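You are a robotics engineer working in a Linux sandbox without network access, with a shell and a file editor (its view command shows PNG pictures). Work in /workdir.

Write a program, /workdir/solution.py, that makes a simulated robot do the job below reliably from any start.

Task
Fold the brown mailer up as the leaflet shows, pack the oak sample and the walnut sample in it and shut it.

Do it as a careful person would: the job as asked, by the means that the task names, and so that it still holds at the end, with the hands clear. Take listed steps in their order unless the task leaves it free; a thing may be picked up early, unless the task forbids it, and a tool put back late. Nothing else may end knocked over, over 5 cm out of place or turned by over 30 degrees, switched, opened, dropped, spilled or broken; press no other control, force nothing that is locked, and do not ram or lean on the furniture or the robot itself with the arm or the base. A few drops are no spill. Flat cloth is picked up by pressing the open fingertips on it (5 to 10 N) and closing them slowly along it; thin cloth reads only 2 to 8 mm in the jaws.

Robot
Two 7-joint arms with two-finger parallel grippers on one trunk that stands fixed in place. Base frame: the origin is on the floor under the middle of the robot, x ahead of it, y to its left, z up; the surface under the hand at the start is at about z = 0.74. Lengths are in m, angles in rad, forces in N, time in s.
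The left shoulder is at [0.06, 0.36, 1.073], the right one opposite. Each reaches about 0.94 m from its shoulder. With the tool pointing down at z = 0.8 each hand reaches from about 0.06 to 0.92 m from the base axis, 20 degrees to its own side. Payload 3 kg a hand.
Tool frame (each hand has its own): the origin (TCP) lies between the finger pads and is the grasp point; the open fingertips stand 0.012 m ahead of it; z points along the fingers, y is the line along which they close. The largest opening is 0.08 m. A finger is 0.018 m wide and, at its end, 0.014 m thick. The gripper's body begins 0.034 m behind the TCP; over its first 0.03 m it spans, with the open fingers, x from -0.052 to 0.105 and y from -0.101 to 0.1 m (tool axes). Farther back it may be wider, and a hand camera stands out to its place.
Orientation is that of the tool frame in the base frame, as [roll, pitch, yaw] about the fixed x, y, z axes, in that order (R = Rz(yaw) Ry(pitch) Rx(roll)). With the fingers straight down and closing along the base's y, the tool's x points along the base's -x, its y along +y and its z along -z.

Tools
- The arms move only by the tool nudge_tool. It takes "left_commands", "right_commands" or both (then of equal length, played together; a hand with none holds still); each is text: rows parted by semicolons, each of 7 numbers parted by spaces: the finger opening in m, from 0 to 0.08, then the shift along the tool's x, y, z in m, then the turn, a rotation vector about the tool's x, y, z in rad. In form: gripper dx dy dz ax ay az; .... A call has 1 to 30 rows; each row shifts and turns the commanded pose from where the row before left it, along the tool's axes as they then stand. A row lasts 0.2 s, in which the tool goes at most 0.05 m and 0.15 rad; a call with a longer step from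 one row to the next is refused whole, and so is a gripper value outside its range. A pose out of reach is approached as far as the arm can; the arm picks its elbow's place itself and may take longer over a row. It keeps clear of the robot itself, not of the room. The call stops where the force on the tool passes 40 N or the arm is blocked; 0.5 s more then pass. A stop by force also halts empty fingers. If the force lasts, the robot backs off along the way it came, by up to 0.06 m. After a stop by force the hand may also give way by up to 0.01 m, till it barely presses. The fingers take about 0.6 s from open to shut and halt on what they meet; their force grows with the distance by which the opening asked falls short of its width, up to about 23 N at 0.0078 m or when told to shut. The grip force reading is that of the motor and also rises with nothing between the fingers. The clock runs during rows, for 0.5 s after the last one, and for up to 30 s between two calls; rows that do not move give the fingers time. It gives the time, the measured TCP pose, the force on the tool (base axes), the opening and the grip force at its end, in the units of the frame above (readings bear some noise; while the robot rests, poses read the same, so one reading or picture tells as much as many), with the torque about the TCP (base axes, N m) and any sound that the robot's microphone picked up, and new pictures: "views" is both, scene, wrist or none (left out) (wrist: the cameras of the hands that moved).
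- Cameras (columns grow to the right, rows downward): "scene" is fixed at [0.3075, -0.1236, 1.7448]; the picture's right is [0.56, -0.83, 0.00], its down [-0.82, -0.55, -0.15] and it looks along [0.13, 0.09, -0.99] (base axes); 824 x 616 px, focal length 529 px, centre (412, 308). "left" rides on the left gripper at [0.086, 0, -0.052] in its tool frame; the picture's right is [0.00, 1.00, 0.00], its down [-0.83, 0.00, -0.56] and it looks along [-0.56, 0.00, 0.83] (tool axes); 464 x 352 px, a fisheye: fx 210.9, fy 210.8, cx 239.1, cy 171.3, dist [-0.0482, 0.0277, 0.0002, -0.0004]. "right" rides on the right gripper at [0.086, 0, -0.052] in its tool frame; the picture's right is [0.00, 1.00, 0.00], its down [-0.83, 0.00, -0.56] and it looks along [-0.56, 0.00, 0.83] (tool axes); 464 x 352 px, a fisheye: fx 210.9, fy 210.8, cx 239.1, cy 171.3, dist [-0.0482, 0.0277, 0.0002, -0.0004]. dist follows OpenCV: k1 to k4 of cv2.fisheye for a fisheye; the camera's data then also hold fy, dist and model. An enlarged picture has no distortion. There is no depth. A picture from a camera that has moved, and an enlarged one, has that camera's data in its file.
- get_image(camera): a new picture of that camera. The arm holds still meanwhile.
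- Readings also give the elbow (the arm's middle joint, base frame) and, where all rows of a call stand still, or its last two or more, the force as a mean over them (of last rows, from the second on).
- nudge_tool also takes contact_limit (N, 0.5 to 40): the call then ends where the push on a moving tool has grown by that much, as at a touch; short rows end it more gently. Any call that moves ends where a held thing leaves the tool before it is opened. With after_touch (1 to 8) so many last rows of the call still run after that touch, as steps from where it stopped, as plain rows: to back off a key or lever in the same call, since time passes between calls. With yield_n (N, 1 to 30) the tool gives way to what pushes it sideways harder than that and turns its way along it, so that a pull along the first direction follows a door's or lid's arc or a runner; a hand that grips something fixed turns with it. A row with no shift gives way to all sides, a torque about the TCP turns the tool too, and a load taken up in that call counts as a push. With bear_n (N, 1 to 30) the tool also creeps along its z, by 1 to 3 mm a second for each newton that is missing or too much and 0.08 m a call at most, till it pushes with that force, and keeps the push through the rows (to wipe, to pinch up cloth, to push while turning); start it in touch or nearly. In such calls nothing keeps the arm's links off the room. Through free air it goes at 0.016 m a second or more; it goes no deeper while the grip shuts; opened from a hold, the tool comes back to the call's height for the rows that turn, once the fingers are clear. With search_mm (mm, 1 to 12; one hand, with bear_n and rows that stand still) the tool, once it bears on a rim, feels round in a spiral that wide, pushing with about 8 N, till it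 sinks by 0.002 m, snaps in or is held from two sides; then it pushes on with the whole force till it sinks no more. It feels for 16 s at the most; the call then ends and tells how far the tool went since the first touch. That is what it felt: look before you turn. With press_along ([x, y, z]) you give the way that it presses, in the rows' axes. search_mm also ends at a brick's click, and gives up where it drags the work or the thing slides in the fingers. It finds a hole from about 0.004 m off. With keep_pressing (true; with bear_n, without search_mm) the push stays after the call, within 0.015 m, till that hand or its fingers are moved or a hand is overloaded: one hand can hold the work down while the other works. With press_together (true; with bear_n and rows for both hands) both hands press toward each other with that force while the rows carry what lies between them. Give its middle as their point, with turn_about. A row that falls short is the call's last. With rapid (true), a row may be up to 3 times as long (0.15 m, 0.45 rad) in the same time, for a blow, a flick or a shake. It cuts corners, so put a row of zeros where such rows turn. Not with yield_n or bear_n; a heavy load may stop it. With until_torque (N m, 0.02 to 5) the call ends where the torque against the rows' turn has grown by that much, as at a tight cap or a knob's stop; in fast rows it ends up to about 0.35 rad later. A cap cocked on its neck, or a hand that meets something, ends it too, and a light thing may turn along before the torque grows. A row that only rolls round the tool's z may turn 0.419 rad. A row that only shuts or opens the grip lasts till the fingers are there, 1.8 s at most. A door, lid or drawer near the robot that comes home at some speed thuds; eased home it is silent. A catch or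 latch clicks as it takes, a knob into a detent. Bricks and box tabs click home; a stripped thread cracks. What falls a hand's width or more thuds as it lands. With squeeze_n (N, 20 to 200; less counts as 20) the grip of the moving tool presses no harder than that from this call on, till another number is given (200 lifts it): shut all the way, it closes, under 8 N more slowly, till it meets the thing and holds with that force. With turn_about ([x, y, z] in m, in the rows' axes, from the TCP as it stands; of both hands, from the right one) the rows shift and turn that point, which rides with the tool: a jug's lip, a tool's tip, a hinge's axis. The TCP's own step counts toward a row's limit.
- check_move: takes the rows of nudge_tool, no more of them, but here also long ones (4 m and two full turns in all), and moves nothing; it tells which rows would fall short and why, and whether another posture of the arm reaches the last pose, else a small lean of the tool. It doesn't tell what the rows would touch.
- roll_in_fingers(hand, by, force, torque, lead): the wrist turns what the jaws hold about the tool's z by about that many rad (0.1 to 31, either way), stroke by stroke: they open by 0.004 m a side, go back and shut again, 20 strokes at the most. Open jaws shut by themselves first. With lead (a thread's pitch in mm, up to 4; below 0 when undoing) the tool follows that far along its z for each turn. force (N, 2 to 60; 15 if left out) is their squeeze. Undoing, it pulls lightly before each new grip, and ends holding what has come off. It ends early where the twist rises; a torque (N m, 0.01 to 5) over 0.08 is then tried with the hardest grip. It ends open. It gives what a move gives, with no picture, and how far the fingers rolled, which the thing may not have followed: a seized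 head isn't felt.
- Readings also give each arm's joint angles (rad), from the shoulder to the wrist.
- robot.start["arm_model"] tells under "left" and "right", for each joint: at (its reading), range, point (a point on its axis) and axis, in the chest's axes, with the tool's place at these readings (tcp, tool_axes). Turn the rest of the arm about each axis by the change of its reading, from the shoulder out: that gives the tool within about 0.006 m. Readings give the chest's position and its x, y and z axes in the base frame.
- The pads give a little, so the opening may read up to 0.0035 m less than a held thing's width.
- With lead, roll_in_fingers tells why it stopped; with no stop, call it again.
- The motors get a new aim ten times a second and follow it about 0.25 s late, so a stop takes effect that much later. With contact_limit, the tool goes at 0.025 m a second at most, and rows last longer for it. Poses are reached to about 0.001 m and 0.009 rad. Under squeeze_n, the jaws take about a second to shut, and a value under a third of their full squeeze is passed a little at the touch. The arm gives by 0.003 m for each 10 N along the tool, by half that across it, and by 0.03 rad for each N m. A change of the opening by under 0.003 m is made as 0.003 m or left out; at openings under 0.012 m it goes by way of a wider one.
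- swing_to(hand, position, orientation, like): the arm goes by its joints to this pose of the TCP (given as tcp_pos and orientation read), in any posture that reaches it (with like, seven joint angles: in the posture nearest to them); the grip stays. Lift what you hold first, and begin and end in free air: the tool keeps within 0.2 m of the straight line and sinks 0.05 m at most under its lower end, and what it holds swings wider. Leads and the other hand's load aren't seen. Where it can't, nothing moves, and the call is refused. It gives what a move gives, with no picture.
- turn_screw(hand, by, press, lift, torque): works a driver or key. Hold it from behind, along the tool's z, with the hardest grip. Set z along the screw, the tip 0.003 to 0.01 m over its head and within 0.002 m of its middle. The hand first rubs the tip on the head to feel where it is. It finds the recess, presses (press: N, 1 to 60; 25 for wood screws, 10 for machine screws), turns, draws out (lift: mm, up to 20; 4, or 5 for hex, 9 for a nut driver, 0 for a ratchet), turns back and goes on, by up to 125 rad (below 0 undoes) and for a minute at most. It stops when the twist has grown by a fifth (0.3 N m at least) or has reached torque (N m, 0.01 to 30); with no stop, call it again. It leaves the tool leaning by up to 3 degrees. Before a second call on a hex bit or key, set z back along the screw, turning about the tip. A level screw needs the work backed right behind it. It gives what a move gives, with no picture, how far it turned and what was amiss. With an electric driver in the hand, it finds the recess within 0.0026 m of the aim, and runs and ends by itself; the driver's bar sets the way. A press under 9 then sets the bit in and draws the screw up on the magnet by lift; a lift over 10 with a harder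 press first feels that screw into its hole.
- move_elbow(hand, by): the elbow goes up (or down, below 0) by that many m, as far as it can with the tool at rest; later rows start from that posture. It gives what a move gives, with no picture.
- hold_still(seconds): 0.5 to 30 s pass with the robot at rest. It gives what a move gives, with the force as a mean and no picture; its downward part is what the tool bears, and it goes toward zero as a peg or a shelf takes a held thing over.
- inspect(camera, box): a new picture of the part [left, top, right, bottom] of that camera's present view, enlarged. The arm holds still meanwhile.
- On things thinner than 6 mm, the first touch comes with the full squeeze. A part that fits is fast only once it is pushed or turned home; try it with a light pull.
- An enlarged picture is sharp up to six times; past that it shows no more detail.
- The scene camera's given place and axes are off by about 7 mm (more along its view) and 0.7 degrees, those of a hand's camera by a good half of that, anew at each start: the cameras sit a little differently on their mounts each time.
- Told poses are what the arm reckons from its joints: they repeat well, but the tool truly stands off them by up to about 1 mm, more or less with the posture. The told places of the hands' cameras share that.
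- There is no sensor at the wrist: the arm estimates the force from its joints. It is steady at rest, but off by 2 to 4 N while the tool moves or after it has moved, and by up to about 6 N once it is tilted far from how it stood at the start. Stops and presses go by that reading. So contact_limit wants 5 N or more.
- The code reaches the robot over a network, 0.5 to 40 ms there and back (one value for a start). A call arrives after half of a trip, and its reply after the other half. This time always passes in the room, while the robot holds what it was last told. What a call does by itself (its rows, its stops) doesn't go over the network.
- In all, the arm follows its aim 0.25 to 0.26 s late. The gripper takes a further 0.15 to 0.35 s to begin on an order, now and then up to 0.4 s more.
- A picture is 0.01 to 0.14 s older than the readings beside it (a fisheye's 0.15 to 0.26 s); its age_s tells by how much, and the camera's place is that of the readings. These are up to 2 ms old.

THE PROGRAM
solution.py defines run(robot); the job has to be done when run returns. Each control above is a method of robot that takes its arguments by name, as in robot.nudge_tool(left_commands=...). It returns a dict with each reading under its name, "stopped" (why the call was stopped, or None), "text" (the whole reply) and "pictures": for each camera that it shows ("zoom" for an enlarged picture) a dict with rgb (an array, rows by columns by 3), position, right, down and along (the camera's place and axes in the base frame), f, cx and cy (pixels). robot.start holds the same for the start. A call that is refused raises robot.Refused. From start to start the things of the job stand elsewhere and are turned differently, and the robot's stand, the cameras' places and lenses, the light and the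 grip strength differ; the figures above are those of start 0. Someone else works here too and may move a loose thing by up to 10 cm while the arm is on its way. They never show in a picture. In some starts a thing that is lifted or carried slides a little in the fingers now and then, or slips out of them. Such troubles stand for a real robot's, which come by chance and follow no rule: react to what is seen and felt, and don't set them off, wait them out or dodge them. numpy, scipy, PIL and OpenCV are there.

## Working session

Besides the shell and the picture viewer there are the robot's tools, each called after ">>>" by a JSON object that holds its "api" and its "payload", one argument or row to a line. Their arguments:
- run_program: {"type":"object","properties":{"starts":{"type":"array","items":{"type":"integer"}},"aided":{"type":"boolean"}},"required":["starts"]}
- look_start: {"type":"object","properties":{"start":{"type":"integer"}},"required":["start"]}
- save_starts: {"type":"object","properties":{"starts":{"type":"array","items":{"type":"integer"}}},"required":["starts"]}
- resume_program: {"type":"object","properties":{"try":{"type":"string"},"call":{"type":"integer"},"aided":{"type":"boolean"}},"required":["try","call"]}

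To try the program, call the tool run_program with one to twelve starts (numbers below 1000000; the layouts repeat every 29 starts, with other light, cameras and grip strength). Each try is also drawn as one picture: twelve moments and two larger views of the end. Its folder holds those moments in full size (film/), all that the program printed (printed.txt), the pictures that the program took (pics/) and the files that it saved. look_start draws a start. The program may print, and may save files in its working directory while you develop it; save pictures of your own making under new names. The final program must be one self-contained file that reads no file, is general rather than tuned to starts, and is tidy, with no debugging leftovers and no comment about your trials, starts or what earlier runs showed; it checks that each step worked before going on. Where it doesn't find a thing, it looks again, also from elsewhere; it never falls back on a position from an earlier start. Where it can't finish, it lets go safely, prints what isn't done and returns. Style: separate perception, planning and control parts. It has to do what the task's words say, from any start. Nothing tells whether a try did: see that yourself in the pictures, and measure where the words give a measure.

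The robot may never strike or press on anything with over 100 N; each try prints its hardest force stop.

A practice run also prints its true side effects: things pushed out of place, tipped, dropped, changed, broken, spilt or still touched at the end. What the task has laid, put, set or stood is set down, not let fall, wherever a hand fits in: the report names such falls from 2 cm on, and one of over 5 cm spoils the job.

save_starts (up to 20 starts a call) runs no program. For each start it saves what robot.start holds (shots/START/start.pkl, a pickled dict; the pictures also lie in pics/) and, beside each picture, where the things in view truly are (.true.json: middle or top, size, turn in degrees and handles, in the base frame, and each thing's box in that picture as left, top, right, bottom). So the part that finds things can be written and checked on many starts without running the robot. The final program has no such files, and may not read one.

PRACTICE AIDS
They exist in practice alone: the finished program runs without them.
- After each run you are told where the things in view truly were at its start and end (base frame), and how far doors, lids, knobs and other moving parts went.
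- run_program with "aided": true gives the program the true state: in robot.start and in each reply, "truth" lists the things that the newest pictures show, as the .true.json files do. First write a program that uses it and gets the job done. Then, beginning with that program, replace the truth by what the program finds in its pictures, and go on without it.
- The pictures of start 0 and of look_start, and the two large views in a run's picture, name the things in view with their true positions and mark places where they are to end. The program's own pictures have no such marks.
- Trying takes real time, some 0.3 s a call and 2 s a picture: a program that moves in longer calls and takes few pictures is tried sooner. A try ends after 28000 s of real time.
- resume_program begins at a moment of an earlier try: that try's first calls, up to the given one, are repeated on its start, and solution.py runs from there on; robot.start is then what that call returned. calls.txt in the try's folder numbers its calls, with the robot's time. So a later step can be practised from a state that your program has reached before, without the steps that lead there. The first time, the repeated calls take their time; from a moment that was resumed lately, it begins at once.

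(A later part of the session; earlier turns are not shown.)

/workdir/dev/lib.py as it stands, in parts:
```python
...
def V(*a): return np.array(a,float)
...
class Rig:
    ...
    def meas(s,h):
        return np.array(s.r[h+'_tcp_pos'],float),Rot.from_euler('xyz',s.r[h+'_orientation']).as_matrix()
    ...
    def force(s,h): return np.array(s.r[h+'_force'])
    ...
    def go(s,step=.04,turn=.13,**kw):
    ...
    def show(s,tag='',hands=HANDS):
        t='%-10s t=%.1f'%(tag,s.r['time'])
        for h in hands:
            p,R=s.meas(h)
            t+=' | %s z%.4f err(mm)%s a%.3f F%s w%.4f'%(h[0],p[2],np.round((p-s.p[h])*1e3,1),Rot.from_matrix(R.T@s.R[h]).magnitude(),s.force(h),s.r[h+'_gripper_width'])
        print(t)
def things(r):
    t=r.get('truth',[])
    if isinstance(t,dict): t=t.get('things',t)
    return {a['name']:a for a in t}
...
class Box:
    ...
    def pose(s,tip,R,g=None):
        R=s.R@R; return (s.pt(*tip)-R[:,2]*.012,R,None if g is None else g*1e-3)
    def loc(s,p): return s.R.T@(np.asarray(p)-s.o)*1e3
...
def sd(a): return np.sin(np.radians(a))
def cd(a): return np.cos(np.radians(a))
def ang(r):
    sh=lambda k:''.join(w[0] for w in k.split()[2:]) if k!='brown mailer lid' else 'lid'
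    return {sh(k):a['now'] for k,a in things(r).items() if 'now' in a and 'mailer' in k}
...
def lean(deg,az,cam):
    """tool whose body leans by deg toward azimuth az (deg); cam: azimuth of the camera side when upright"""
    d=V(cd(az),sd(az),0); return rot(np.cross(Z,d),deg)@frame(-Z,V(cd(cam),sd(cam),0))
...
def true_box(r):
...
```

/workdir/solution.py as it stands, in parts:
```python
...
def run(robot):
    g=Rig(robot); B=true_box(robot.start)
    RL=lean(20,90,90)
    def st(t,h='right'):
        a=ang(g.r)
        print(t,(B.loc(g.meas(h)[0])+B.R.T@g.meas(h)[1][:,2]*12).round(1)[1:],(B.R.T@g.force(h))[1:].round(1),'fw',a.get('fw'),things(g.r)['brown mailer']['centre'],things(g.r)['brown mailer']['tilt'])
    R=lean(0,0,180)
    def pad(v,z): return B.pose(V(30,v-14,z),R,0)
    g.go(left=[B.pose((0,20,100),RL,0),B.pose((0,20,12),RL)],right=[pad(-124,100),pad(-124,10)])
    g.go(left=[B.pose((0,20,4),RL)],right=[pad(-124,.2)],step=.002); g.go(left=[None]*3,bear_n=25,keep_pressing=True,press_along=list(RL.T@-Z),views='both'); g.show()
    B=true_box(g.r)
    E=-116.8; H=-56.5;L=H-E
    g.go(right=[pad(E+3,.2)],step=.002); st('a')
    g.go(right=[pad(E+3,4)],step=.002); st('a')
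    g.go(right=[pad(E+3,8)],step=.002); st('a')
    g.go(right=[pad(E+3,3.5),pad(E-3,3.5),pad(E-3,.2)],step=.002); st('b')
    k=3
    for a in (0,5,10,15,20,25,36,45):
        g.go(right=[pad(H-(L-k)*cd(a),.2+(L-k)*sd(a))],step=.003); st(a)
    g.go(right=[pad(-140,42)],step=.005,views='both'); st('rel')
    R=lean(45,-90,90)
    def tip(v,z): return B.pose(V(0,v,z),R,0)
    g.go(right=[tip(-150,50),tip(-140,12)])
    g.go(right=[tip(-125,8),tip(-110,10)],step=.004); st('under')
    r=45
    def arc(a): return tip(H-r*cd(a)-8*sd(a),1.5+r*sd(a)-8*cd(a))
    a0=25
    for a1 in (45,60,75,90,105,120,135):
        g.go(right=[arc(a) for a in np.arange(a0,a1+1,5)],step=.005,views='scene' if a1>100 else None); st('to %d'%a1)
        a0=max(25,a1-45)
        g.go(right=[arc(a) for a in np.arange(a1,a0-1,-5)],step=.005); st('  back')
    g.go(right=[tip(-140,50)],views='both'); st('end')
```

>>> {"api": "run_program", "payload": {
  "starts": [7],
  "aided": true
}}

```text
start 7: the program ran to its end; ended at 68 s after 33 calls; force stops 1, the hardest at 40 N; side effects: mailer is still touched; picture: runs/020_start7/film.png
truly, at the start (base frame, m): brown mailer middle [0.451, 0.134, 0.741], turned -9.0 degrees; oak sample middle [0.402, -0.104, 0.748], turned 33.0 degrees; brown mailer inside top [0.452, 0.138, 0.743], turned -9.0 degrees; walnut sample middle [0.722, -0.066, 0.748], turned 156.0 degrees; end bracket middle [0.525, -0.288, 0.757], turned 5.0 degrees; brown mailer lid middle [0.477, 0.305, 0.741], turned to -0.0 degrees (shut 90.0, open 0.0); brown mailer back wall middle [0.464, 0.22, 0.741], turned to -0.0 degrees (shut 90.0, open 0.0); brown mailer right lid wing middle [0.58, 0.29, 0.741], turned to 0.0 degrees (shut 90.0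, open 0.0); brown mailer tuck flap middle [0.489, 0.386, 0.741], turned to -0.0 degrees (shut 90.0, open 0.0); chain link middle [0.413, -0.375, 0.757], turned 0.0 degrees; brown mailer left lid wing middle [0.374, 0.321, 0.741], turned to 0.0 degrees (shut 90.0, open 0.0); brown mailer right back ear middle [0.578, 0.202, 0.741], turned to 0.0 degrees (shut 90.0, open 0.0); brown mailer left back ear middle [0.35, 0.236, 0.741], turned to 0.0 degrees (shut 90.0, open 0.0); brown mailer right outer wall middle [0.574, 0.116, 0.741], turned to -0.0 degrees (shut 90.0, open 0.0); brown mailer right front ear middle [0.552, 0.032, 0.741], turned to -0.0 degrees (shut 90.0, open 0.0); brown mailer left outer wall middle [0.329, 0.153, 0.741], turned to -0.0 degrees (shut 90.0, open 0.0)
truly, at the end (base frame, m): brown mailer middle [0.456, 0.154, 0.741], turned -9.0 degrees; oak sample middle [0.407, -0.078, 0.748], turned 33.0 degrees; brown mailer inside top [0.456, 0.158, 0.743], turned -9.0 degrees; walnut sample middle [0.722, -0.066, 0.748], turned 156.0 degrees; brown mailer back wall middle [0.469, 0.241, 0.741], turned to -0.0 degrees (shut 90.0, open 0.0); brown mailer front wall middle [0.443, 0.07, 0.749], turned to 15.0 degrees (shut 90.0, open 0.0); brown mailer left outer wall middle [0.333, 0.173, 0.742], turned to 0.0 degrees (shut 90.0, open 0.0); brown mailer right outer wall middle [0.578, 0.136, 0.742], turned to 0.0 degrees (shut 90.0, open 0.0); brown mailer left back ear middle [0.355, 0.256, 0.742], turned to 0.1 degrees (shut 90.0, open 0.0); brown mailer right back ear middle [0.582, 0.222, 0.742], turned to 0.0 degrees (shut 90.0, open 0.0); brown mailer left front ear middle [0.329, 0.088, 0.749], turned to -0.0 degrees (shut 90.0, open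 0.0); brown mailer right front ear middle [0.557, 0.054, 0.749], turned to -0.0 degrees (shut 90.0, open 0.0); brown mailer left wall top middle [0.3, 0.178, 0.742], turned to -0.0 degrees (shut 90.0, open 0.0); brown mailer right wall top middle [0.612, 0.131, 0.742], turned to -0.0 degrees (shut 90.0, open 0.0); brown mailer lid middle [0.482, 0.325, 0.742], turned to 0.0 degrees (shut 90.0, open 0.0); brown mailer left inner wall middle [0.267, 0.183, 0.742], turned to -0.0 degrees (shut 90.0, open 0.0)
truly, parts that move: brown mailer lid turns from 90 (shut) to 0 (open) degrees: -0 at the start, -0 to -0 on the way, 0 at the end; brown mailer back wall turns from 90 (shut) to 0 (open) degrees: -0 at the start, -0 to -0 on the way, -0 at the end; brown mailer right lid wing turns from 90 (shut) to 0 (open) degrees: 0 at the start, 0 to 0 on the way, 0 at the end; brown mailer tuck flap turns from 90 (shut) to 0 (open) degrees: -0 at the start, -0 to -0 on the way, -0 at the end; brown mailer left lid wing turns from 90 (shut) to 0 (open) degrees: 0 at the start, 0 to 0 on the way, 0 at the end; brown mailer right back ear turns from 90 (shut) to 0 (open) degrees: 0 at the start, 0 to 0 on the way, 0 at the end; brown mailer left back ear turns from 90 (shut) to 0 (open) degrees: 0 at the start, 0 to 0.1 on the way, 0.1 at the end; brown mailer right outer wall turns from 90 (shut) to 0 (open) degrees: -0 at the start, -0 to -0 on the way, 0 at the end
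           t=6.6 | l z0.7575 err(mm)[0. 0. 0.] a0.000 F[-7.   1.4 24.9] w0.0000 | r z0.7532 err(mm)[-0.9  0.2  0.7] a0.005 F[-1.8  1.7  3.1] w0.0000
a [-131.1    1. ] [-6.8  1.2] fw -0.0 [0.451, 0.134, 0.741] 0
a [-130.6    3.3] [-5.9 -2.6] fw 2.4 [0.452, 0.134, 0.741] 0
a [-130.     6.8] [-5.2 -1.4] fw 5.8 [0.452, 0.134, 0.741] 0
b [-134.     0.8] [1.5 2.6] fw 1.0 [0.452, 0.134, 0.741] 0
0 [-130.8   -0.1] [-7.2  2.2] fw 0.2 [0.452, 0.134, 0.741] 0
5 [-130.6    4.6] [-6.1 -0.6] fw 4.4 [0.452, 0.134, 0.741] 0
10 [-129.7    8.9] [-4.3 -0.8] fw 8.6 [0.452, 0.134, 0.741] 0
15 [-128.7   13.2] [-3.9 -1.7] fw 12.8 [0.452, 0.134, 0.741] 0
20 [-127.1   18.5] [-5.4 -3.3] fw 17.9 [0.452, 0.134, 0.741] 0
25 [-125.5   22.8] [-5.4 -1.1] fw 22.3 [0.452, 0.134, 0.741] 0
36 [-119.8   33.6] [-6.9  1.1] fw 33.8 [0.452, 0.134, 0.741] 0
45 [-114.    41.7] [-6.9  2.5] fw 42.2 [0.452, 0.135, 0.741] 0
rel [-153.7   42.3] [4.2 2.1] fw 16.0 [0.452, 0.135, 0.741] 0
STOP stopped in row 8 (left hand): the force on the tool passed its limit at 40 N (the readings are from after the 
under [-121.2   11.2] [0.4 5.1] fw 16.3 [0.453, 0.138, 0.742] 0
to 45 [-94.  27.] [2.2 1.9] fw 17.5 [0.456, 0.155, 0.741] 0
  back [-100.3   13.1] [2.6 3.7] fw 15.3 [0.456, 0.155, 0.741] 0
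to 60 [-85.   36.3] [1.5 0.6] fw 15.3 [0.456, 0.155, 0.741] 0
  back [-99.8  13.4] [3.  4.3] fw 15.0 [0.456, 0.154, 0.741] 0
to 75 [-75.4  42.7] [0.8 1. ] fw 15.0 [0.456, 0.154, 0.741] 0
  back [-98.5  17.1] [2.5 3.7] fw 15.0 [0.456, 0.154, 0.741] 0
to 90 [-63.9  46.4] [-0.5  2.3] fw 15.0 [0.456, 0.154, 0.741] 0
  back [-93.5  27.1] [2.2 2.6] fw 15.0 [0.456, 0.154, 0.741] 0
to 105 [-52.5  47.2] [2.5 1.1] fw 15.0 [0.456, 0.154, 0.741] 0
  back [-85.6  36.4] [2.6 2.9] fw 15.0 [0.456, 0.154, 0.741] 0
to 120 [-40.1  44.6] [0.7 2.3] fw 15.0 [0.456, 0.154, 0.741] 0
  back [-74.8  42.5] [3.2 3.9] fw 15.0 [0.456, 0.154, 0.741] 0
to 135 [-29.8  39.3] [0.8 1.6] fw 15.0 [0.456, 0.154, 0.741] 0
  back [-63.5  46.1] [4.9 3.3] fw 15.0 [0.456, 0.154, 0.741] 0
end [-139.4   49.7] [1.8 0.5] fw 15.0 [0.456, 0.154, 0.741] 0
```

View /workdir/runs/020_start7/film.png

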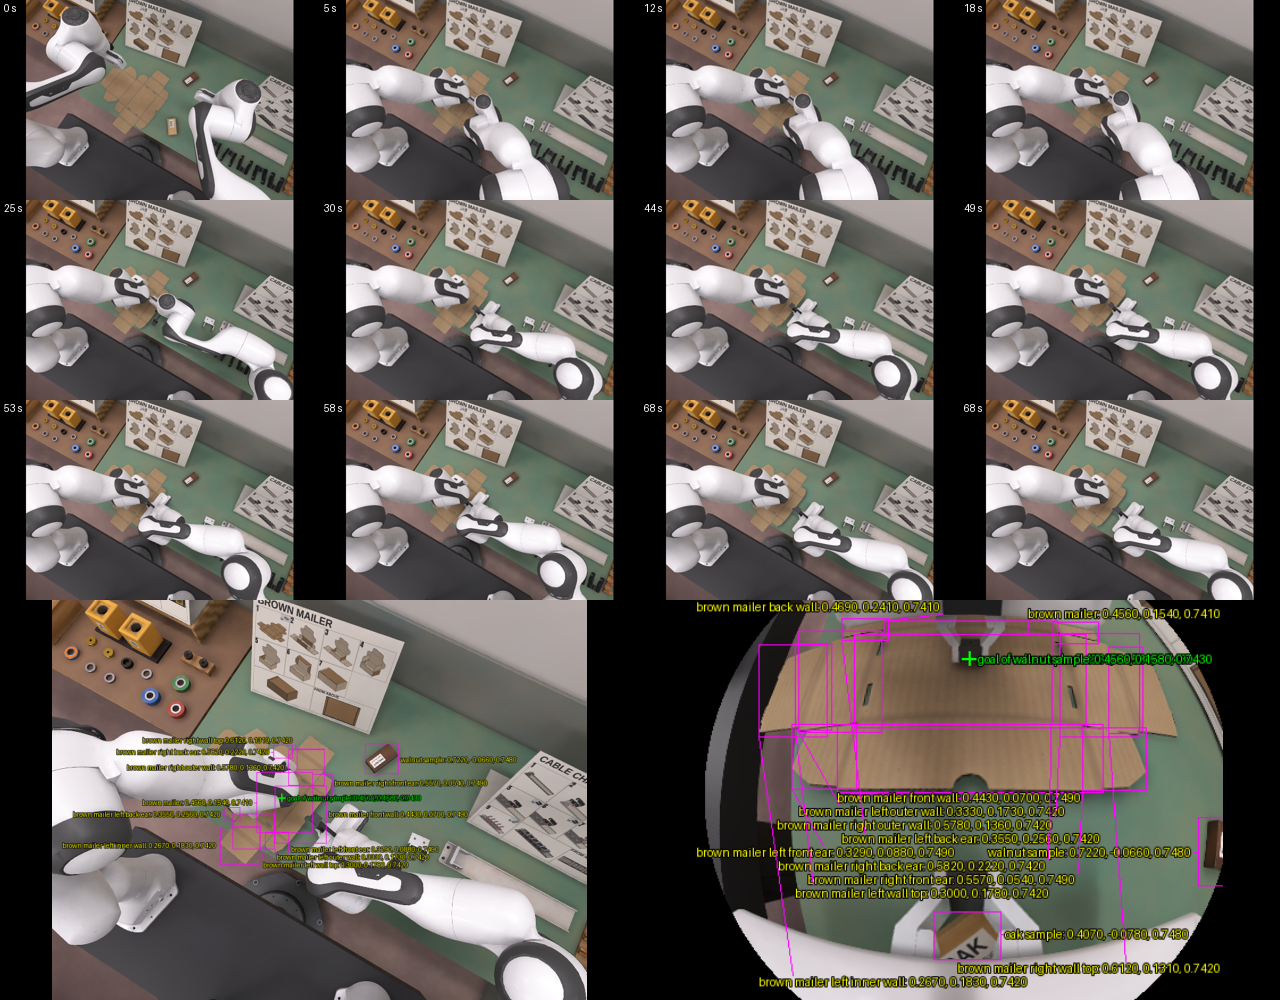

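```bash
cd /workdir; python - <<'E'
s=open('solution.py').read()
s=s.replace("R=lean(45,-90,90)","R=lean(33,-90,90)").replace("V(0,v,z),R,0","V(35,v,z),R,0")
s=s.replace("tip(-140,12)])","tip(-140,12)])").replace("[tip(-125,8),tip(-110,10)]","[tip(-130,6),tip(-120,6),tip(-108,12)]")
s=s.replace("r=45\n","r=48\n").replace("a0=25\n","a0=30\n").replace("max(25,","max(30,")
open('solution.py','w').write(s)
E
```

```text
(no output)
```

>>> {"api": "run_program", "payload": {
  "starts": [7],
  "aided": true
}}

```text
start 7: the program ran to its end; ended at 61 s after 33 calls; force stops 1, the hardest at 40 N; side effects: none; picture: runs/021_start7/film.png
truly, at the start (base frame, m): brown mailer middle [0.451, 0.134, 0.741], turned -9.0 degrees; oak sample middle [0.402, -0.104, 0.748], turned 33.0 degrees; brown mailer inside top [0.452, 0.138, 0.743], turned -9.0 degrees; walnut sample middle [0.722, -0.066, 0.748], turned 156.0 degrees; end bracket middle [0.525, -0.288, 0.757], turned 5.0 degrees; brown mailer lid middle [0.477, 0.305, 0.741], turned to -0.0 degrees (shut 90.0, open 0.0); brown mailer back wall middle [0.464, 0.22, 0.741], turned to -0.0 degrees (shut 90.0, open 0.0); brown mailer right lid wing middle [0.58, 0.29, 0.741], turned to 0.0 degrees (shut 90.0, open 0.0); brown mailer tuck flap middle [0.489, 0.386, 0.741], turned to -0.0 degrees (shut 90.0, open 0.0); chain link middle [0.413, -0.375, 0.757], turned 0.0 degrees; brown mailer left lid wing middle [0.374, 0.321, 0.741], turned to 0.0 degrees (shut 90.0, open 0.0); brown mailer right back ear middle [0.578, 0.202, 0.741], turned to 0.0 degrees (shut 90.0, open 0.0); brown mailer left back ear middle [0.35, 0.236, 0.741], turned to 0.0 degrees (shut 90.0, open 0.0);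 brown mailer right outer wall middle [0.574, 0.116, 0.741], turned to -0.0 degrees (shut 90.0, open 0.0); brown mailer right front ear middle [0.552, 0.032, 0.741], turned to -0.0 degrees (shut 90.0, open 0.0); brown mailer left outer wall middle [0.329, 0.153, 0.741], turned to -0.0 degrees (shut 90.0, open 0.0)
truly, at the end (base frame, m): brown mailer middle [0.456, 0.144, 0.742], turned -7.0 degrees; oak sample middle [0.402, -0.104, 0.748], turned 33.0 degrees; brown mailer inside top [0.456, 0.148, 0.743], turned -7.0 degrees; walnut sample middle [0.722, -0.066, 0.748], turned 156.0 degrees; brown mailer back wall middle [0.466, 0.23, 0.742], turned to -0.0 degrees (shut 90.0, open 0.0); brown mailer front wall middle [0.445, 0.058, 0.746], turned to 9.2 degrees (shut 90.0, open 0.0); brown mailer left outer wall middle [0.333, 0.159, 0.742], turned to 0.5 degrees (shut 90.0, open 0.0); brown mailer right front ear middle [0.559, 0.045, 0.746], turned to -0.0 degrees (shut 90.0, open 0.0); brown mailer right outer wall middle [0.579, 0.129, 0.742], turned to 0.4 degrees (shut 90.0, open 0.0); brown mailer left back ear middle [0.352, 0.243, 0.742], turned to 0.0 degrees (shut 90.0, open 0.0); brown mailer right back ear middle [0.58, 0.215, 0.742], turned to 0.0 degrees (shut 90.0, open 0.0); brown mailer left front ear middle [0.331, 0.073, 0.746], turned to -0.0 degrees (shut 90.0, open 0.0); brown mailer left wall top middle [0.299, 0.163, 0.742], turned to -0.0 degrees (shut 90.0, open 0.0); brown mailer lid middle [0.476, 0.315, 0.742], turned to 0.0 degrees (shut 90.0, open 0.0); brown mailer right wall top middle [0.612, 0.125, 0.742], turned to -0.0 degrees (shut 90.0, open 0.0); brown mailer left inner wall middle [0.266, 0.167, 0.742], turned to -0.0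 degrees (shut 90.0, open 0.0)
truly, parts that move: brown mailer lid turns from 90 (shut) to 0 (open) degrees: -0 at the start, -0 to -0 on the way, 0 at the end; brown mailer back wall turns from 90 (shut) to 0 (open) degrees: -0 at the start, -0 to 5.2 on the way, -0 at the end; brown mailer right lid wing turns from 90 (shut) to 0 (open) degrees: 0 at the start, 0 to 0 on the way, 0 at the end; brown mailer tuck flap turns from 90 (shut) to 0 (open) degrees: -0 at the start, -0 to -0 on the way, -0 at the end; brown mailer left lid wing turns from 90 (shut) to 0 (open) degrees: 0 at the start, 0 to 0 on the way, 0 at the end; brown mailer right back ear turns from 90 (shut) to 0 (open) degrees: 0 at the start, 0 to 0 on the way, 0 at the end; brown mailer left back ear turns from 90 (shut) to 0 (open) degrees: 0 at the start, 0 to 0 on the way, 0 at the end; brown mailer right outer wall turns from 90 (shut) to 0 (open) degrees: -0 at the start, -0 to 1 on the way, 0.4 at the end
 0.136, 0.742] 0
a [-128.9    7. ] [ 0.5 -1.9] fw 3.4 [0.453, 0.136, 0.742] 1
b [-134.4    0.1] [2.2 3.3] fw 1.2 [0.453, 0.137, 0.741] 0
0 [-128.4   -0.1] [-1.9  1.3] fw 0.9 [0.453, 0.137, 0.741] 0
5 [-128.2    4.8] [ 1.2 -0.1] fw 3.2 [0.453, 0.137, 0.742] 1
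10 [-127.9    9.8] [ 0.8 -1.9] fw 4.4 [0.453, 0.137, 0.743] 2
15 [-127.2   13.6] [-1.  -2.8] fw 5.9 [0.453, 0.137, 0.744] 2
20 [-126.3   19.4] [-2.7 -2.4] fw 8.2 [0.453, 0.137, 0.745] 3
25 [-125.3   23. ] [-5.2 -1.3] fw 9.9 [0.453, 0.138, 0.745] 4
36 [-120.8   32.2] [-10.6   0.5] fw 15.9 [0.453, 0.139, 0.747] 5
45 [-114.3   40. ] [-6.7  0.8] fw 31.8 [0.453, 0.14, 0.744] 3
rel [-154.6   41.6] [3.  4.1] fw 9.9 [0.453, 0.14, 0.741] 0
under [-108.1   10.9] [0.2 1.6] fw 9.2 [0.455, 0.144, 0.741] 0
to 45 [-95.9  29.5] [1.  0.6] fw 9.2 [0.455, 0.144, 0.741] 0
  back [-102.7   18.2] [1.5 4.2] fw 9.2 [0.455, 0.144, 0.741] 0
to 60 [-87.6  38. ] [2.2 1.5] fw 9.2 [0.455, 0.144, 0.741] 0
  back [-102.4   18.1] [4.  3.8] fw 9.2 [0.455, 0.144, 0.741] 0
to 75 [-76.8  45.7] [1.9 2.5] fw 9.2 [0.455, 0.144, 0.741] 0
  back [-101.8   17.9] [2.2 2.4] fw 9.2 [0.455, 0.144, 0.741] 0
STOP stopped in row 12 (left hand): the arm was blocked (hand on something outside); the commanded pose is now the 
to 90 [-77.6  44.6] [2.2 2.9] fw 9.2 [0.455, 0.144, 0.741] 0
STOP stopped in row 1 (left hand): the arm was blocked (hand on something outside); the commanded pose is now the m
  back [-77.6  44.6] [2.  2.2] fw 9.2 [0.455, 0.144, 0.741] 0
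STOP stopped in row 12 (left hand): the arm was blocked (hand on something outside); the commanded pose is now the 
to 105 [-79.2  44.8] [3.3 2.9] fw 9.2 [0.455, 0.144, 0.742] 0
STOP stopped in row 5 (left hand): the arm was blocked (hand on something outside); the commanded pose is now the m
  back [-66.5  47. ] [1.8 3. ] fw 9.2 [0.455, 0.144, 0.742] 0
STOP stopped in row 12 (left hand): the arm was blocked (hand on something outside); the commanded pose is now the 
to 120 [-66.7  49.1] [2.1 1.1] fw 9.2 [0.455, 0.144, 0.742] 0
  back [-77.   45.6] [3.6 2. ] fw 9.2 [0.455, 0.144, 0.742] 0
STOP stopped in row 11 (left hand): the arm was blocked (hand on something outside); the commanded pose is now the 
to 135 [-43.2  47.5] [2.6 2.1] fw 9.2 [0.456, 0.144, 0.742] 0
STOP stopped in row 2 (left hand): the arm was blocked (hand on something outside); the commanded pose is now the m
  back [-43.3  47.5] [1.3 1.4] fw 9.2 [0.456, 0.144, 0.741] 0
end [-139.8   50.3] [3.6 1.3] fw 9.2 [0.456, 0.144, 0.742] 0
```

```bash
cd /workdir; head -8 runs/021_start7/printed.txt; head -12 runs/021_start7/calls.txt | cut -c1-200
```

```text
           t=6.6 | l z0.7575 err(mm)[0. 0. 0.] a0.000 F[-7.   1.4 24.9] w0.0000 | r z0.7532 err(mm)[-0.9  0.2  0.7] a0.005 F[-1.8  1.7  3.1] w0.0000
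STOP stopped in row 6 (left hand): the force on the tool passed its limit at 40 N (the readings are from after the 
a [-130.6    0.9] [ 2.6 -1.6] fw 0.0 [0.452, 0.135, 0.742] 0
a [-128.9    3.1] [ 0.4 -1.7] fw 1.8 [0.453, 0.136, 0.742] 0
a [-128.9    7. ] [ 0.5 -1.9] fw 3.4 [0.453, 0.136, 0.742] 1
b [-134.4    0.1] [2.2 3.3] fw 1.2 [0.453, 0.137, 0.741] 0
0 [-128.4   -0.1] [-1.9  1.3] fw 0.9 [0.453, 0.137, 0.741] 0
5 [-128.2    4.8] [ 1.2 -0.1] fw 3.2 [0.453, 0.137, 0.742] 1
1 4.0 s nudge_tool
2 5.5 s nudge_tool
3 6.6 s nudge_tool
4 8.5 s nudge_tool
5 9.7 s nudge_tool
6 10.6 s nudge_tool
7 12.7 s nudge_tool
8 13.6 s nudge_tool
9 14.5 s nudge_tool
10 15.5 s nudge_tool
11 16.4 s nudge_tool
12 17.3 s nudge_tool
```

```bash
cd /workdir; python - <<'E'
s=open('solution.py').read()
s=s.replace("g.go(left=[None]*3,bear_n=25,keep_pressing=True,press_along=list(RL.T@-Z),views='both'); g.show()","g.show(); g.go(left=[B.pose((0,20,-1),RL)],step=.002); g.show()")
s=s.replace("things(g.r)['brown mailer']['tilt'])","things(g.r)['brown mailer']['tilt'],g.force('left'))")
open('solution.py','w').write(s)
E
```

```text
(no output)
```

>>> {"api": "run_program", "payload": {
  "starts": [7],
  "aided": true
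}}

```text
start 7: the program ran to its end; ended at 64 s after 33 calls; force stops 1, the hardest at 40 N; side effects: none; picture: runs/022_start7/film.png
truly, at the start (base frame, m): brown mailer middle [0.451, 0.134, 0.741], turned -9.0 degrees; oak sample middle [0.402, -0.104, 0.748], turned 33.0 degrees; brown mailer inside top [0.452, 0.138, 0.743], turned -9.0 degrees; walnut sample middle [0.722, -0.066, 0.748], turned 156.0 degrees; end bracket middle [0.525, -0.288, 0.757], turned 5.0 degrees; brown mailer lid middle [0.477, 0.305, 0.741], turned to -0.0 degrees (shut 90.0, open 0.0); brown mailer back wall middle [0.464, 0.22, 0.741], turned to -0.0 degrees (shut 90.0, open 0.0); brown mailer right lid wing middle [0.58, 0.29, 0.741], turned to 0.0 degrees (shut 90.0, open 0.0); brown mailer tuck flap middle [0.489, 0.386, 0.741], turned to -0.0 degrees (shut 90.0, open 0.0); chain link middle [0.413, -0.375, 0.757], turned 0.0 degrees; brown mailer left lid wing middle [0.374, 0.321, 0.741], turned to 0.0 degrees (shut 90.0, open 0.0); brown mailer right back ear middle [0.578, 0.202, 0.741], turned to 0.0 degrees (shut 90.0, open 0.0); brown mailer left back ear middle [0.35, 0.236, 0.741], turned to 0.0 degrees (shut 90.0, open 0.0); brown mailer right outer wall middle [0.574, 0.116, 0.741], turned to -0.0 degrees (shut 90.0, open 0.0); brown mailer right front ear middle [0.552, 0.032, 0.741], turned to -0.0 degrees (shut 90.0, open 0.0); brown mailer left outer wall middle [0.329, 0.153, 0.741], turned to -0.0 degrees (shut 90.0, open 0.0)
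truly, at the end (base frame, m): brown mailer middle [0.457, 0.165, 0.742], turned -5.0 degrees; oak sample middle [0.402, -0.104, 0.748], turned 33.0 degrees; brown mailer inside top [0.457, 0.168, 0.743], turned -5.0 degrees; walnut sample middle [0.722, -0.066, 0.748], turned 156.0 degrees; brown mailer front wall middle [0.45, 0.086, 0.761], turned to 41.4 degrees (shut 90.0, open 0.0); brown mailer back wall middle [0.465, 0.251, 0.742], turned to -0.1 degrees (shut 90.0, open 0.0); brown mailer left outer wall middle [0.333, 0.175, 0.742], turned to -0.0 degrees (shut 90.0, open 0.0); brown mailer right outer wall middle [0.581, 0.154, 0.742], turned to -0.0 degrees (shut 90.0, open 0.0); brown mailer left front ear middle [0.336, 0.096, 0.761], turned to 0.0 degrees (shut 90.0, open 0.0); brown mailer right front ear middle [0.565, 0.076, 0.761], turned to 0.0 degrees (shut 90.0, open 0.0); brown mailer left back ear middle [0.35, 0.26, 0.742], turned to 0.0 degrees (shut 90.0, open 0.0); brown mailer right back ear middle [0.579, 0.24, 0.742], turned to 0.0 degrees (shut 90.0, open 0.0); brown mailer left wall top middle [0.3, 0.178, 0.742], turned to -0.0 degrees (shut 90.0, open 0.0); brown mailer right wall top middle [0.614, 0.151, 0.742], turned to -0.0 degrees (shut 90.0, open 0.0); brown mailer lid middle [0.472, 0.336, 0.742], turned to 0.0 degrees (shut 90.0, open 0.0); brown mailer left inner wall middle [0.267, 0.181, 0.742], turned to -0.0 degrees (shut 90.0, open 0.0)
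truly, parts that move: brown mailer lid turns from 90 (shut) to 0 (open) degrees: -0 at the start, -0 to -0 on the way, 0 at the end; brown mailer back wall turns from 90 (shut) to 0 (open) degrees: -0 at the start, -0.1 to 7.1 on the way, -0.1 at the end; brown mailer right lid wing turns from 90 (shut) to 0 (open) degrees: 0 at the start, 0 to 0 on the way, 0 at the end; brown mailer tuck flap turns from 90 (shut) to 0 (open) degrees: -0 at the start, -0 to -0 on the way, -0 at the end; brown mailer left lid wing turns from 90 (shut) to 0 (open) degrees: 0 at the start, 0 to 0 on the way, 0 at the end; brown mailer right back ear turns from 90 (shut) to 0 (open) degrees: 0 at the start, 0 to 0 on the way, 0 at the end; brown mailer left back ear turns from 90 (shut) to 0 (open) degrees: 0 at the start, 0 to 0 on the way, 0 at the end; brown mailer right outer wall turns from 90 (shut) to 0 (open) degrees: -0 at the start, -0 to 1.2 on the way, -0 at the end
  2.4 19. ]
5 [-129.6    4.8] [-4.7  0.6] fw 4.3 [0.452, 0.135, 0.741] 0 [-3.5  2.6 19.2]
10 [-129.3    9.8] [-2.5  0.2] fw 9.0 [0.452, 0.135, 0.741] 0 [-4.   2.5 19.9]
15 [-128.3   13.6] [-4.6 -1. ] fw 12.8 [0.452, 0.135, 0.741] 0 [-3.4  2.7 19.1]
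20 [-126.9   18.9] [-4.9 -2.4] fw 17.8 [0.452, 0.135, 0.742] 0 [-3.3  2.5 19.3]
25 [-125.6   23. ] [-4.8 -1.5] fw 22.0 [0.452, 0.135, 0.742] 0 [-3.4  2.9 19.3]
36 [-119.6   33.5] [-7.4  0.4] fw 32.9 [0.452, 0.136, 0.741] 0 [-2.7  3.2 18.9]
45 [-111.2   42. ] [ 1.3 -0.2] fw 12.4 [0.453, 0.136, 0.741] 0 [-2.6  3.  19.4]
rel [-154.8   42.2] [4.2 1.8] fw 12.4 [0.453, 0.136, 0.741] 0 [-2.5  2.9 19.4]
STOP stopped in row 10 (left hand): the force on the tool passed its limit at 40 N (the readings are from after the
under [-111.4   10.3] [2.9 0.6] fw 19.4 [0.452, 0.138, 0.743] 2 [-0.1  1.3  6.8]
to 45 [-97.7  29.9] [-1.9  0.3] fw 33.6 [0.454, 0.14, 0.747] 5 [0.  4.  8.5]
  back [-102.3   18.9] [0.1 4.1] fw 27.5 [0.454, 0.14, 0.745] 3 [0.  4.  6.3]
to 60 [-88.3  39. ] [-3.  1.] fw 45.0 [0.454, 0.14, 0.747] 6 [-0.4  4.5  9.2]
  back [-102.1   19.3] [-0.8  0.9] fw 30.5 [0.454, 0.139, 0.744] 2 [-0.1  2.7  5.8]
to 75 [-77.7  45.7] [-1.3 -0.7] fw 55.2 [0.454, 0.14, 0.749] 7 [-0.9  5.2 11.2]
  back [-101.9   19.3] [1.4 1.9] fw 34.0 [0.454, 0.139, 0.743] 1 [0.1 1.9 3.3]
to 90 [-65.2  50.4] [-3.9  2.5] fw 79.2 [0.454, 0.139, 0.746] 4 [0.4 1.7 7.2]
  back [-96.  31.] [2.8 2.1] fw 46.4 [0.454, 0.138, 0.742] 1 [ 0.1 -0.4  3.3]
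to 105 [-52.5  51.2] [-2.5  0.1] fw 94.8 [0.454, 0.14, 0.744] 3 [0.1 1.5 5.6]
  back [-87.6  39.8] [3.8 1.8] fw 56.7 [0.454, 0.139, 0.742] 0 [-0.6 -0.4  2.6]
STOP stopped in row 12 (left hand): the arm was blocked (hand on something outside); the commanded pose is now the 
to 120 [-50.9  50.6] [-1.3  2.8] fw 79.1 [0.456, 0.156, 0.743] 1 [ 0.3 -0.8  1.7]
STOP stopped in row 2 (left hand): the arm was blocked (hand on something outside); the commanded pose is now the m
  back [-51.1  50.4] [-0.2  1.6] fw 72.0 [0.456, 0.162, 0.744] 2 [-0.5 -0.7  2.2]
STOP stopped in row 17 (left hand): the arm was blocked (arm near the other arm); the commanded pose is now the mea
to 135 [-37.7  46.1] [2.  3.2] fw 45.9 [0.457, 0.17, 0.742] 0 [-1.  -2.   1.4]
STOP stopped in row 2 (left hand): the arm was blocked (arm near the other arm); the commanded pose is now the meas
  back [-37.8  46.1] [2.1 3.8] fw 45.9 [0.457, 0.17, 0.742] 0 [-1.  -1.6  1.2]
end [-139.5   50. ] [3.7 1.1] fw 41.4 [0.457, 0.165, 0.742] 0 [-0.5 -1.4  0.3]
```

```bash
cd /workdir; head -12 runs/022_start7/printed.txt
```

```text
           t=5.5 | l z0.7578 err(mm)[ 0.3 -0.3  2.2] a0.003 F[-1.1  0.4  4.7] w0.0000 | r z0.7530 err(mm)[-0.6  0.3  0.5] a0.005 F[-1.8  1.7  3. ] w0.0000
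           t=6.6 | l z0.7575 err(mm)[ 0.3 -0.4  6.9] a0.005 F[-5.7  1.3 19.3] w0.0000 | r z0.7532 err(mm)[-0.9  0.2  0.7] a0.005 F[-1.8  1.7  3.1] w0.0000
a [-130.6    0.4] [-6.7  1.7] fw -0.0 [0.452, 0.135, 0.741] 0 [-4.9  1.9 19.5]
a [-130.1    3.9] [-3.6 -1.2] fw 3.2 [0.452, 0.135, 0.741] 0 [-4.   2.1 19.8]
a [-129.7    7.8] [-2.4 -1.6] fw 6.7 [0.452, 0.135, 0.741] 0 [-3.9  2.4 19.4]
b [-133.3    0.7] [1.3 3. ] fw 1.0 [0.452, 0.135, 0.741] 0 [-3.8  2.  18.9]
0 [-129.9    0. ] [-6.6  4.5] fw -0.0 [0.452, 0.135, 0.741] 0 [-3.6  2.4 19. ]
5 [-129.6    4.8] [-4.7  0.6] fw 4.3 [0.452, 0.135, 0.741] 0 [-3.5  2.6 19.2]
10 [-129.3    9.8] [-2.5  0.2] fw 9.0 [0.452, 0.135, 0.741] 0 [-4.   2.5 19.9]
15 [-128.3   13.6] [-4.6 -1. ] fw 12.8 [0.452, 0.135, 0.741] 0 [-3.4  2.7 19.1]
20 [-126.9   18.9] [-4.9 -2.4] fw 17.8 [0.452, 0.135, 0.742] 0 [-3.3  2.5 19.3]
25 [-125.6   23. ] [-4.8 -1.5] fw 22.0 [0.452, 0.135, 0.742] 0 [-3.4  2.9 19.3]
```

```bash
cd /workdir; cat > solution.py <<'E'
import sys; sys.path.insert(0,'/workdir/dev')
from lib import *
def run(robot):
    g=Rig(robot); B=true_box(robot.start)
    RL=lean(20,90,90)
    def st(t,h='right'):
        a=ang(g.r); m=things(g.r)['brown mailer']
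        print(t,(B.loc(g.meas(h)[0])+B.R.T@g.meas(h)[1][:,2]*12).round(0)[1:],(B.R.T@g.force(h))[1:].round(1),'fw',a.get('fw'),B.loc(m['centre']).round(0)[1],m['tilt'],g.force('left')[2])
    R=lean(0,0,180)
    def pad(v,z): return B.pose(V(30,v-14,z),R,0)
    g.go(left=[B.pose((0,35,100),RL,0),B.pose((0,35,12),RL)],right=[pad(-124,100),pad(-124,10)])
    g.go(left=[B.pose((0,35,-1),RL)],right=[pad(-124,.5)],step=.002,views='both')
    B=true_box(g.r)
    E=-116.8; H=-56.5;L=H-E
    g.go(right=[pad(E+3,.5),pad(E+3,8),pad(E+3,3.5),pad(E-3,3.5),pad(E-3,.5)],step=.002)
    k=4
    g.go(right=[pad(H-(L-k)*cd(a),.5+(L-k)*sd(a)) for a in (0,5,10,15,20,25,36,45,52)],step=.003); st('52')
    g.go(right=[pad(-140,45)],step=.005); st('rel')
    a0=ang(g.r)['fw']
    lam=25
    R=lean(lam,-90,90); d=V(0,-sd(lam),cd(lam)); n=V(0,cd(lam),sd(lam))
    def tip(p): return B.pose(p,R,0)
    def arc(a,k):
        e=V(35,H-(L-k)*cd(a)-1.5*sd(a),1.5+(L-k)*sd(a)-1.5*cd(a))
        return tip(e-9*n-10*d)
    g.go(right=[tip(V(35,-150,50)),tip(V(35,-140,12))],left=[B.pose((0,35,20),RL),B.pose((0,100,12),RL)])
    g.go(left=[B.pose((0,100,-1),RL)],step=.002)
    for a1 in (70,90,110,130):
        g.go(right=[arc(a0,-6)]+[arc(a,3) for a in np.arange(a0,a1+1,5)],step=.004,views='scene' if a1>100 else None); st('to %d'%a1)
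        g.go(right=[arc(a,0) for a in np.arange(a1,a0,-5)]+[arc(a0,-8)],step=.005); st('  back')
        a0=ang(g.r)['fw']
    robot.hold_still(seconds=20); g.go(right=[None],views='both'); st('end')
E
```

```text
(no output)
```

>>> {"api": "run_program", "payload": {
  "starts": [7],
  "aided": true
}}

```text
start 7: the program ran to its end; ended at 103 s after 21 calls; force stops 0; side effects: mailer back is still touched; picture: runs/023_start7/film.png
truly, at the start (base frame, m): brown mailer middle [0.451, 0.134, 0.741], turned -9.0 degrees; oak sample middle [0.402, -0.104, 0.748], turned 33.0 degrees; brown mailer inside top [0.452, 0.138, 0.743], turned -9.0 degrees; walnut sample middle [0.722, -0.066, 0.748], turned 156.0 degrees; end bracket middle [0.525, -0.288, 0.757], turned 5.0 degrees; brown mailer lid middle [0.477, 0.305, 0.741], turned to -0.0 degrees (shut 90.0, open 0.0); brown mailer back wall middle [0.464, 0.22, 0.741], turned to -0.0 degrees (shut 90.0, open 0.0); brown mailer right lid wing middle [0.58, 0.29, 0.741], turned to 0.0 degrees (shut 90.0, open 0.0); brown mailer tuck flap middle [0.489, 0.386, 0.741], turned to -0.0 degrees (shut 90.0, open 0.0); chain link middle [0.413, -0.375, 0.757], turned 0.0 degrees; brown mailer left lid wing middle [0.374, 0.321, 0.741], turned to 0.0 degrees (shut 90.0, open 0.0); brown mailer right back ear middle [0.578, 0.202, 0.741], turned to 0.0 degrees (shut 90.0, open 0.0); brown mailer left back ear middle [0.35, 0.236, 0.741], turned to 0.0 degrees (shut 90.0, open 0.0); brown mailer right outer wall middle [0.574, 0.116, 0.741], turned to -0.0 degrees (shut 90.0, open 0.0); brown mailer right front ear middle [0.552, 0.032, 0.741], turned to -0.0 degrees (shut 90.0, open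 0.0); brown mailer left outer wall middle [0.329, 0.153, 0.741], turned to -0.0 degrees (shut 90.0, open 0.0)
truly, at the end (base frame, m): brown mailer middle [0.466, 0.153, 0.749], turned -1.0 degrees; oak sample middle [0.402, -0.104, 0.748], turned 33.0 degrees; brown mailer inside top [0.466, 0.157, 0.75], turned -1.0 degrees; walnut sample middle [0.722, -0.066, 0.748], turned 156.0 degrees; brown mailer back wall middle [0.468, 0.24, 0.741], turned to 7.6 degrees (shut 90.0, open 0.0); brown mailer front wall middle [0.465, 0.075, 0.777], turned to 34.2 degrees (shut 90.0, open 0.0); brown mailer lid middle [0.469, 0.325, 0.742], turned to 0.3 degrees (shut 90.0, open 0.0); brown mailer right back ear middle [0.582, 0.236, 0.742], turned to 0.1 degrees (shut 90.0, open 0.0); brown mailer left back ear middle [0.353, 0.24, 0.742], turned to 0.1 degrees (shut 90.0, open 0.0); brown mailer right front ear middle [0.58, 0.073, 0.776], turned to -0.1 degrees (shut 90.0, open 0.0); brown mailer right lid wing middle [0.574, 0.324, 0.742], turned to 0.1 degrees (shut 90.0, open 0.0); brown mailer left front ear middle [0.35, 0.077, 0.776], turned to -0.2 degrees (shut 90.0, open 0.0); brown mailer left lid wing middle [0.365, 0.327, 0.742], turned to 0.1 degrees (shut 90.0, open 0.0); brown mailer right outer wall middle [0.59, 0.151, 0.75], turned to 1.6 degrees (shut 90.0, open 0.0); brown mailer left outer wall middle [0.342, 0.155, 0.75], turned to 1.7 degrees (shut 90.0, open 0.0); brown mailer right wall top middle [0.624, 0.151, 0.751], turned to -0.0 degrees (shut 90.0, open 0.0)
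truly, parts that move: brown mailer lid turns from 90 (shut) to 0 (open) degrees: -0 at the start, -0 to 1.9 on the way, 0.3 at the end; brown mailer back wall turns from 90 (shut) to 0 (open) degrees: -0 at the start, -0 to 21.7 on the way, 7.6 at the end; brown mailer right lid wing turns from 90 (shut) to 0 (open) degrees: 0 at the start, 0 to 0.1 on the way, 0.1 at the end; brown mailer tuck flap turns from 90 (shut) to 0 (open) degrees: -0 at the start, -0 to -0 on the way, -0 at the end; brown mailer left lid wing turns from 90 (shut) to 0 (open) degrees: 0 at the start, 0 to 0.1 on the way, 0.1 at the end; brown mailer right back ear turns from 90 (shut) to 0 (open) degrees: 0 at the start, 0 to 0.1 on the way, 0.1 at the end; brown mailer left back ear turns from 90 (shut) to 0 (open) degrees: 0 at the start, 0 to 0.1 on the way, 0.1 at the end; brown mailer right outer wall turns from 90 (shut) to 0 (open) degrees: -0 at the start, -0 to 2.2 on the way, 1.6 at the end
52 [-108.   45.] [-6.8  3.9] fw 47.7 3.0 0 15.8
rel [-155.   45.] [3.4 3.2] fw 19.3 3.0 0 15.8
to 70 [-83.  42.] [-4.8  3. ] fw 61.1 2.0 3 16.4
  back [-125.    9.] [2.8 1.1] fw 28.4 1.0 0 16.4
to 90 [-65.  45.] [-3.9  1.6] fw 51.4 4.0 17 17.3
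  back [-121.   19.] [2.5 2.6] fw 29.9 2.0 2 16.8
to 110 [-50.  44.] [-18.4   7.1] fw 61.0 15.0 17 15.6
  back [-120.   20.] [0.9 2.2] fw 31.2 11.0 4 15.1
to 130 [-35.  38.] [-21.4  10. ] fw 67.1 25.0 22 15.9
  back [-119.   21.] [3.2 3.9] fw 34.3 21.0 8 15.0
end [-119.   21.] [3.2 3.8] fw 34.2 21.0 8 15.1
```

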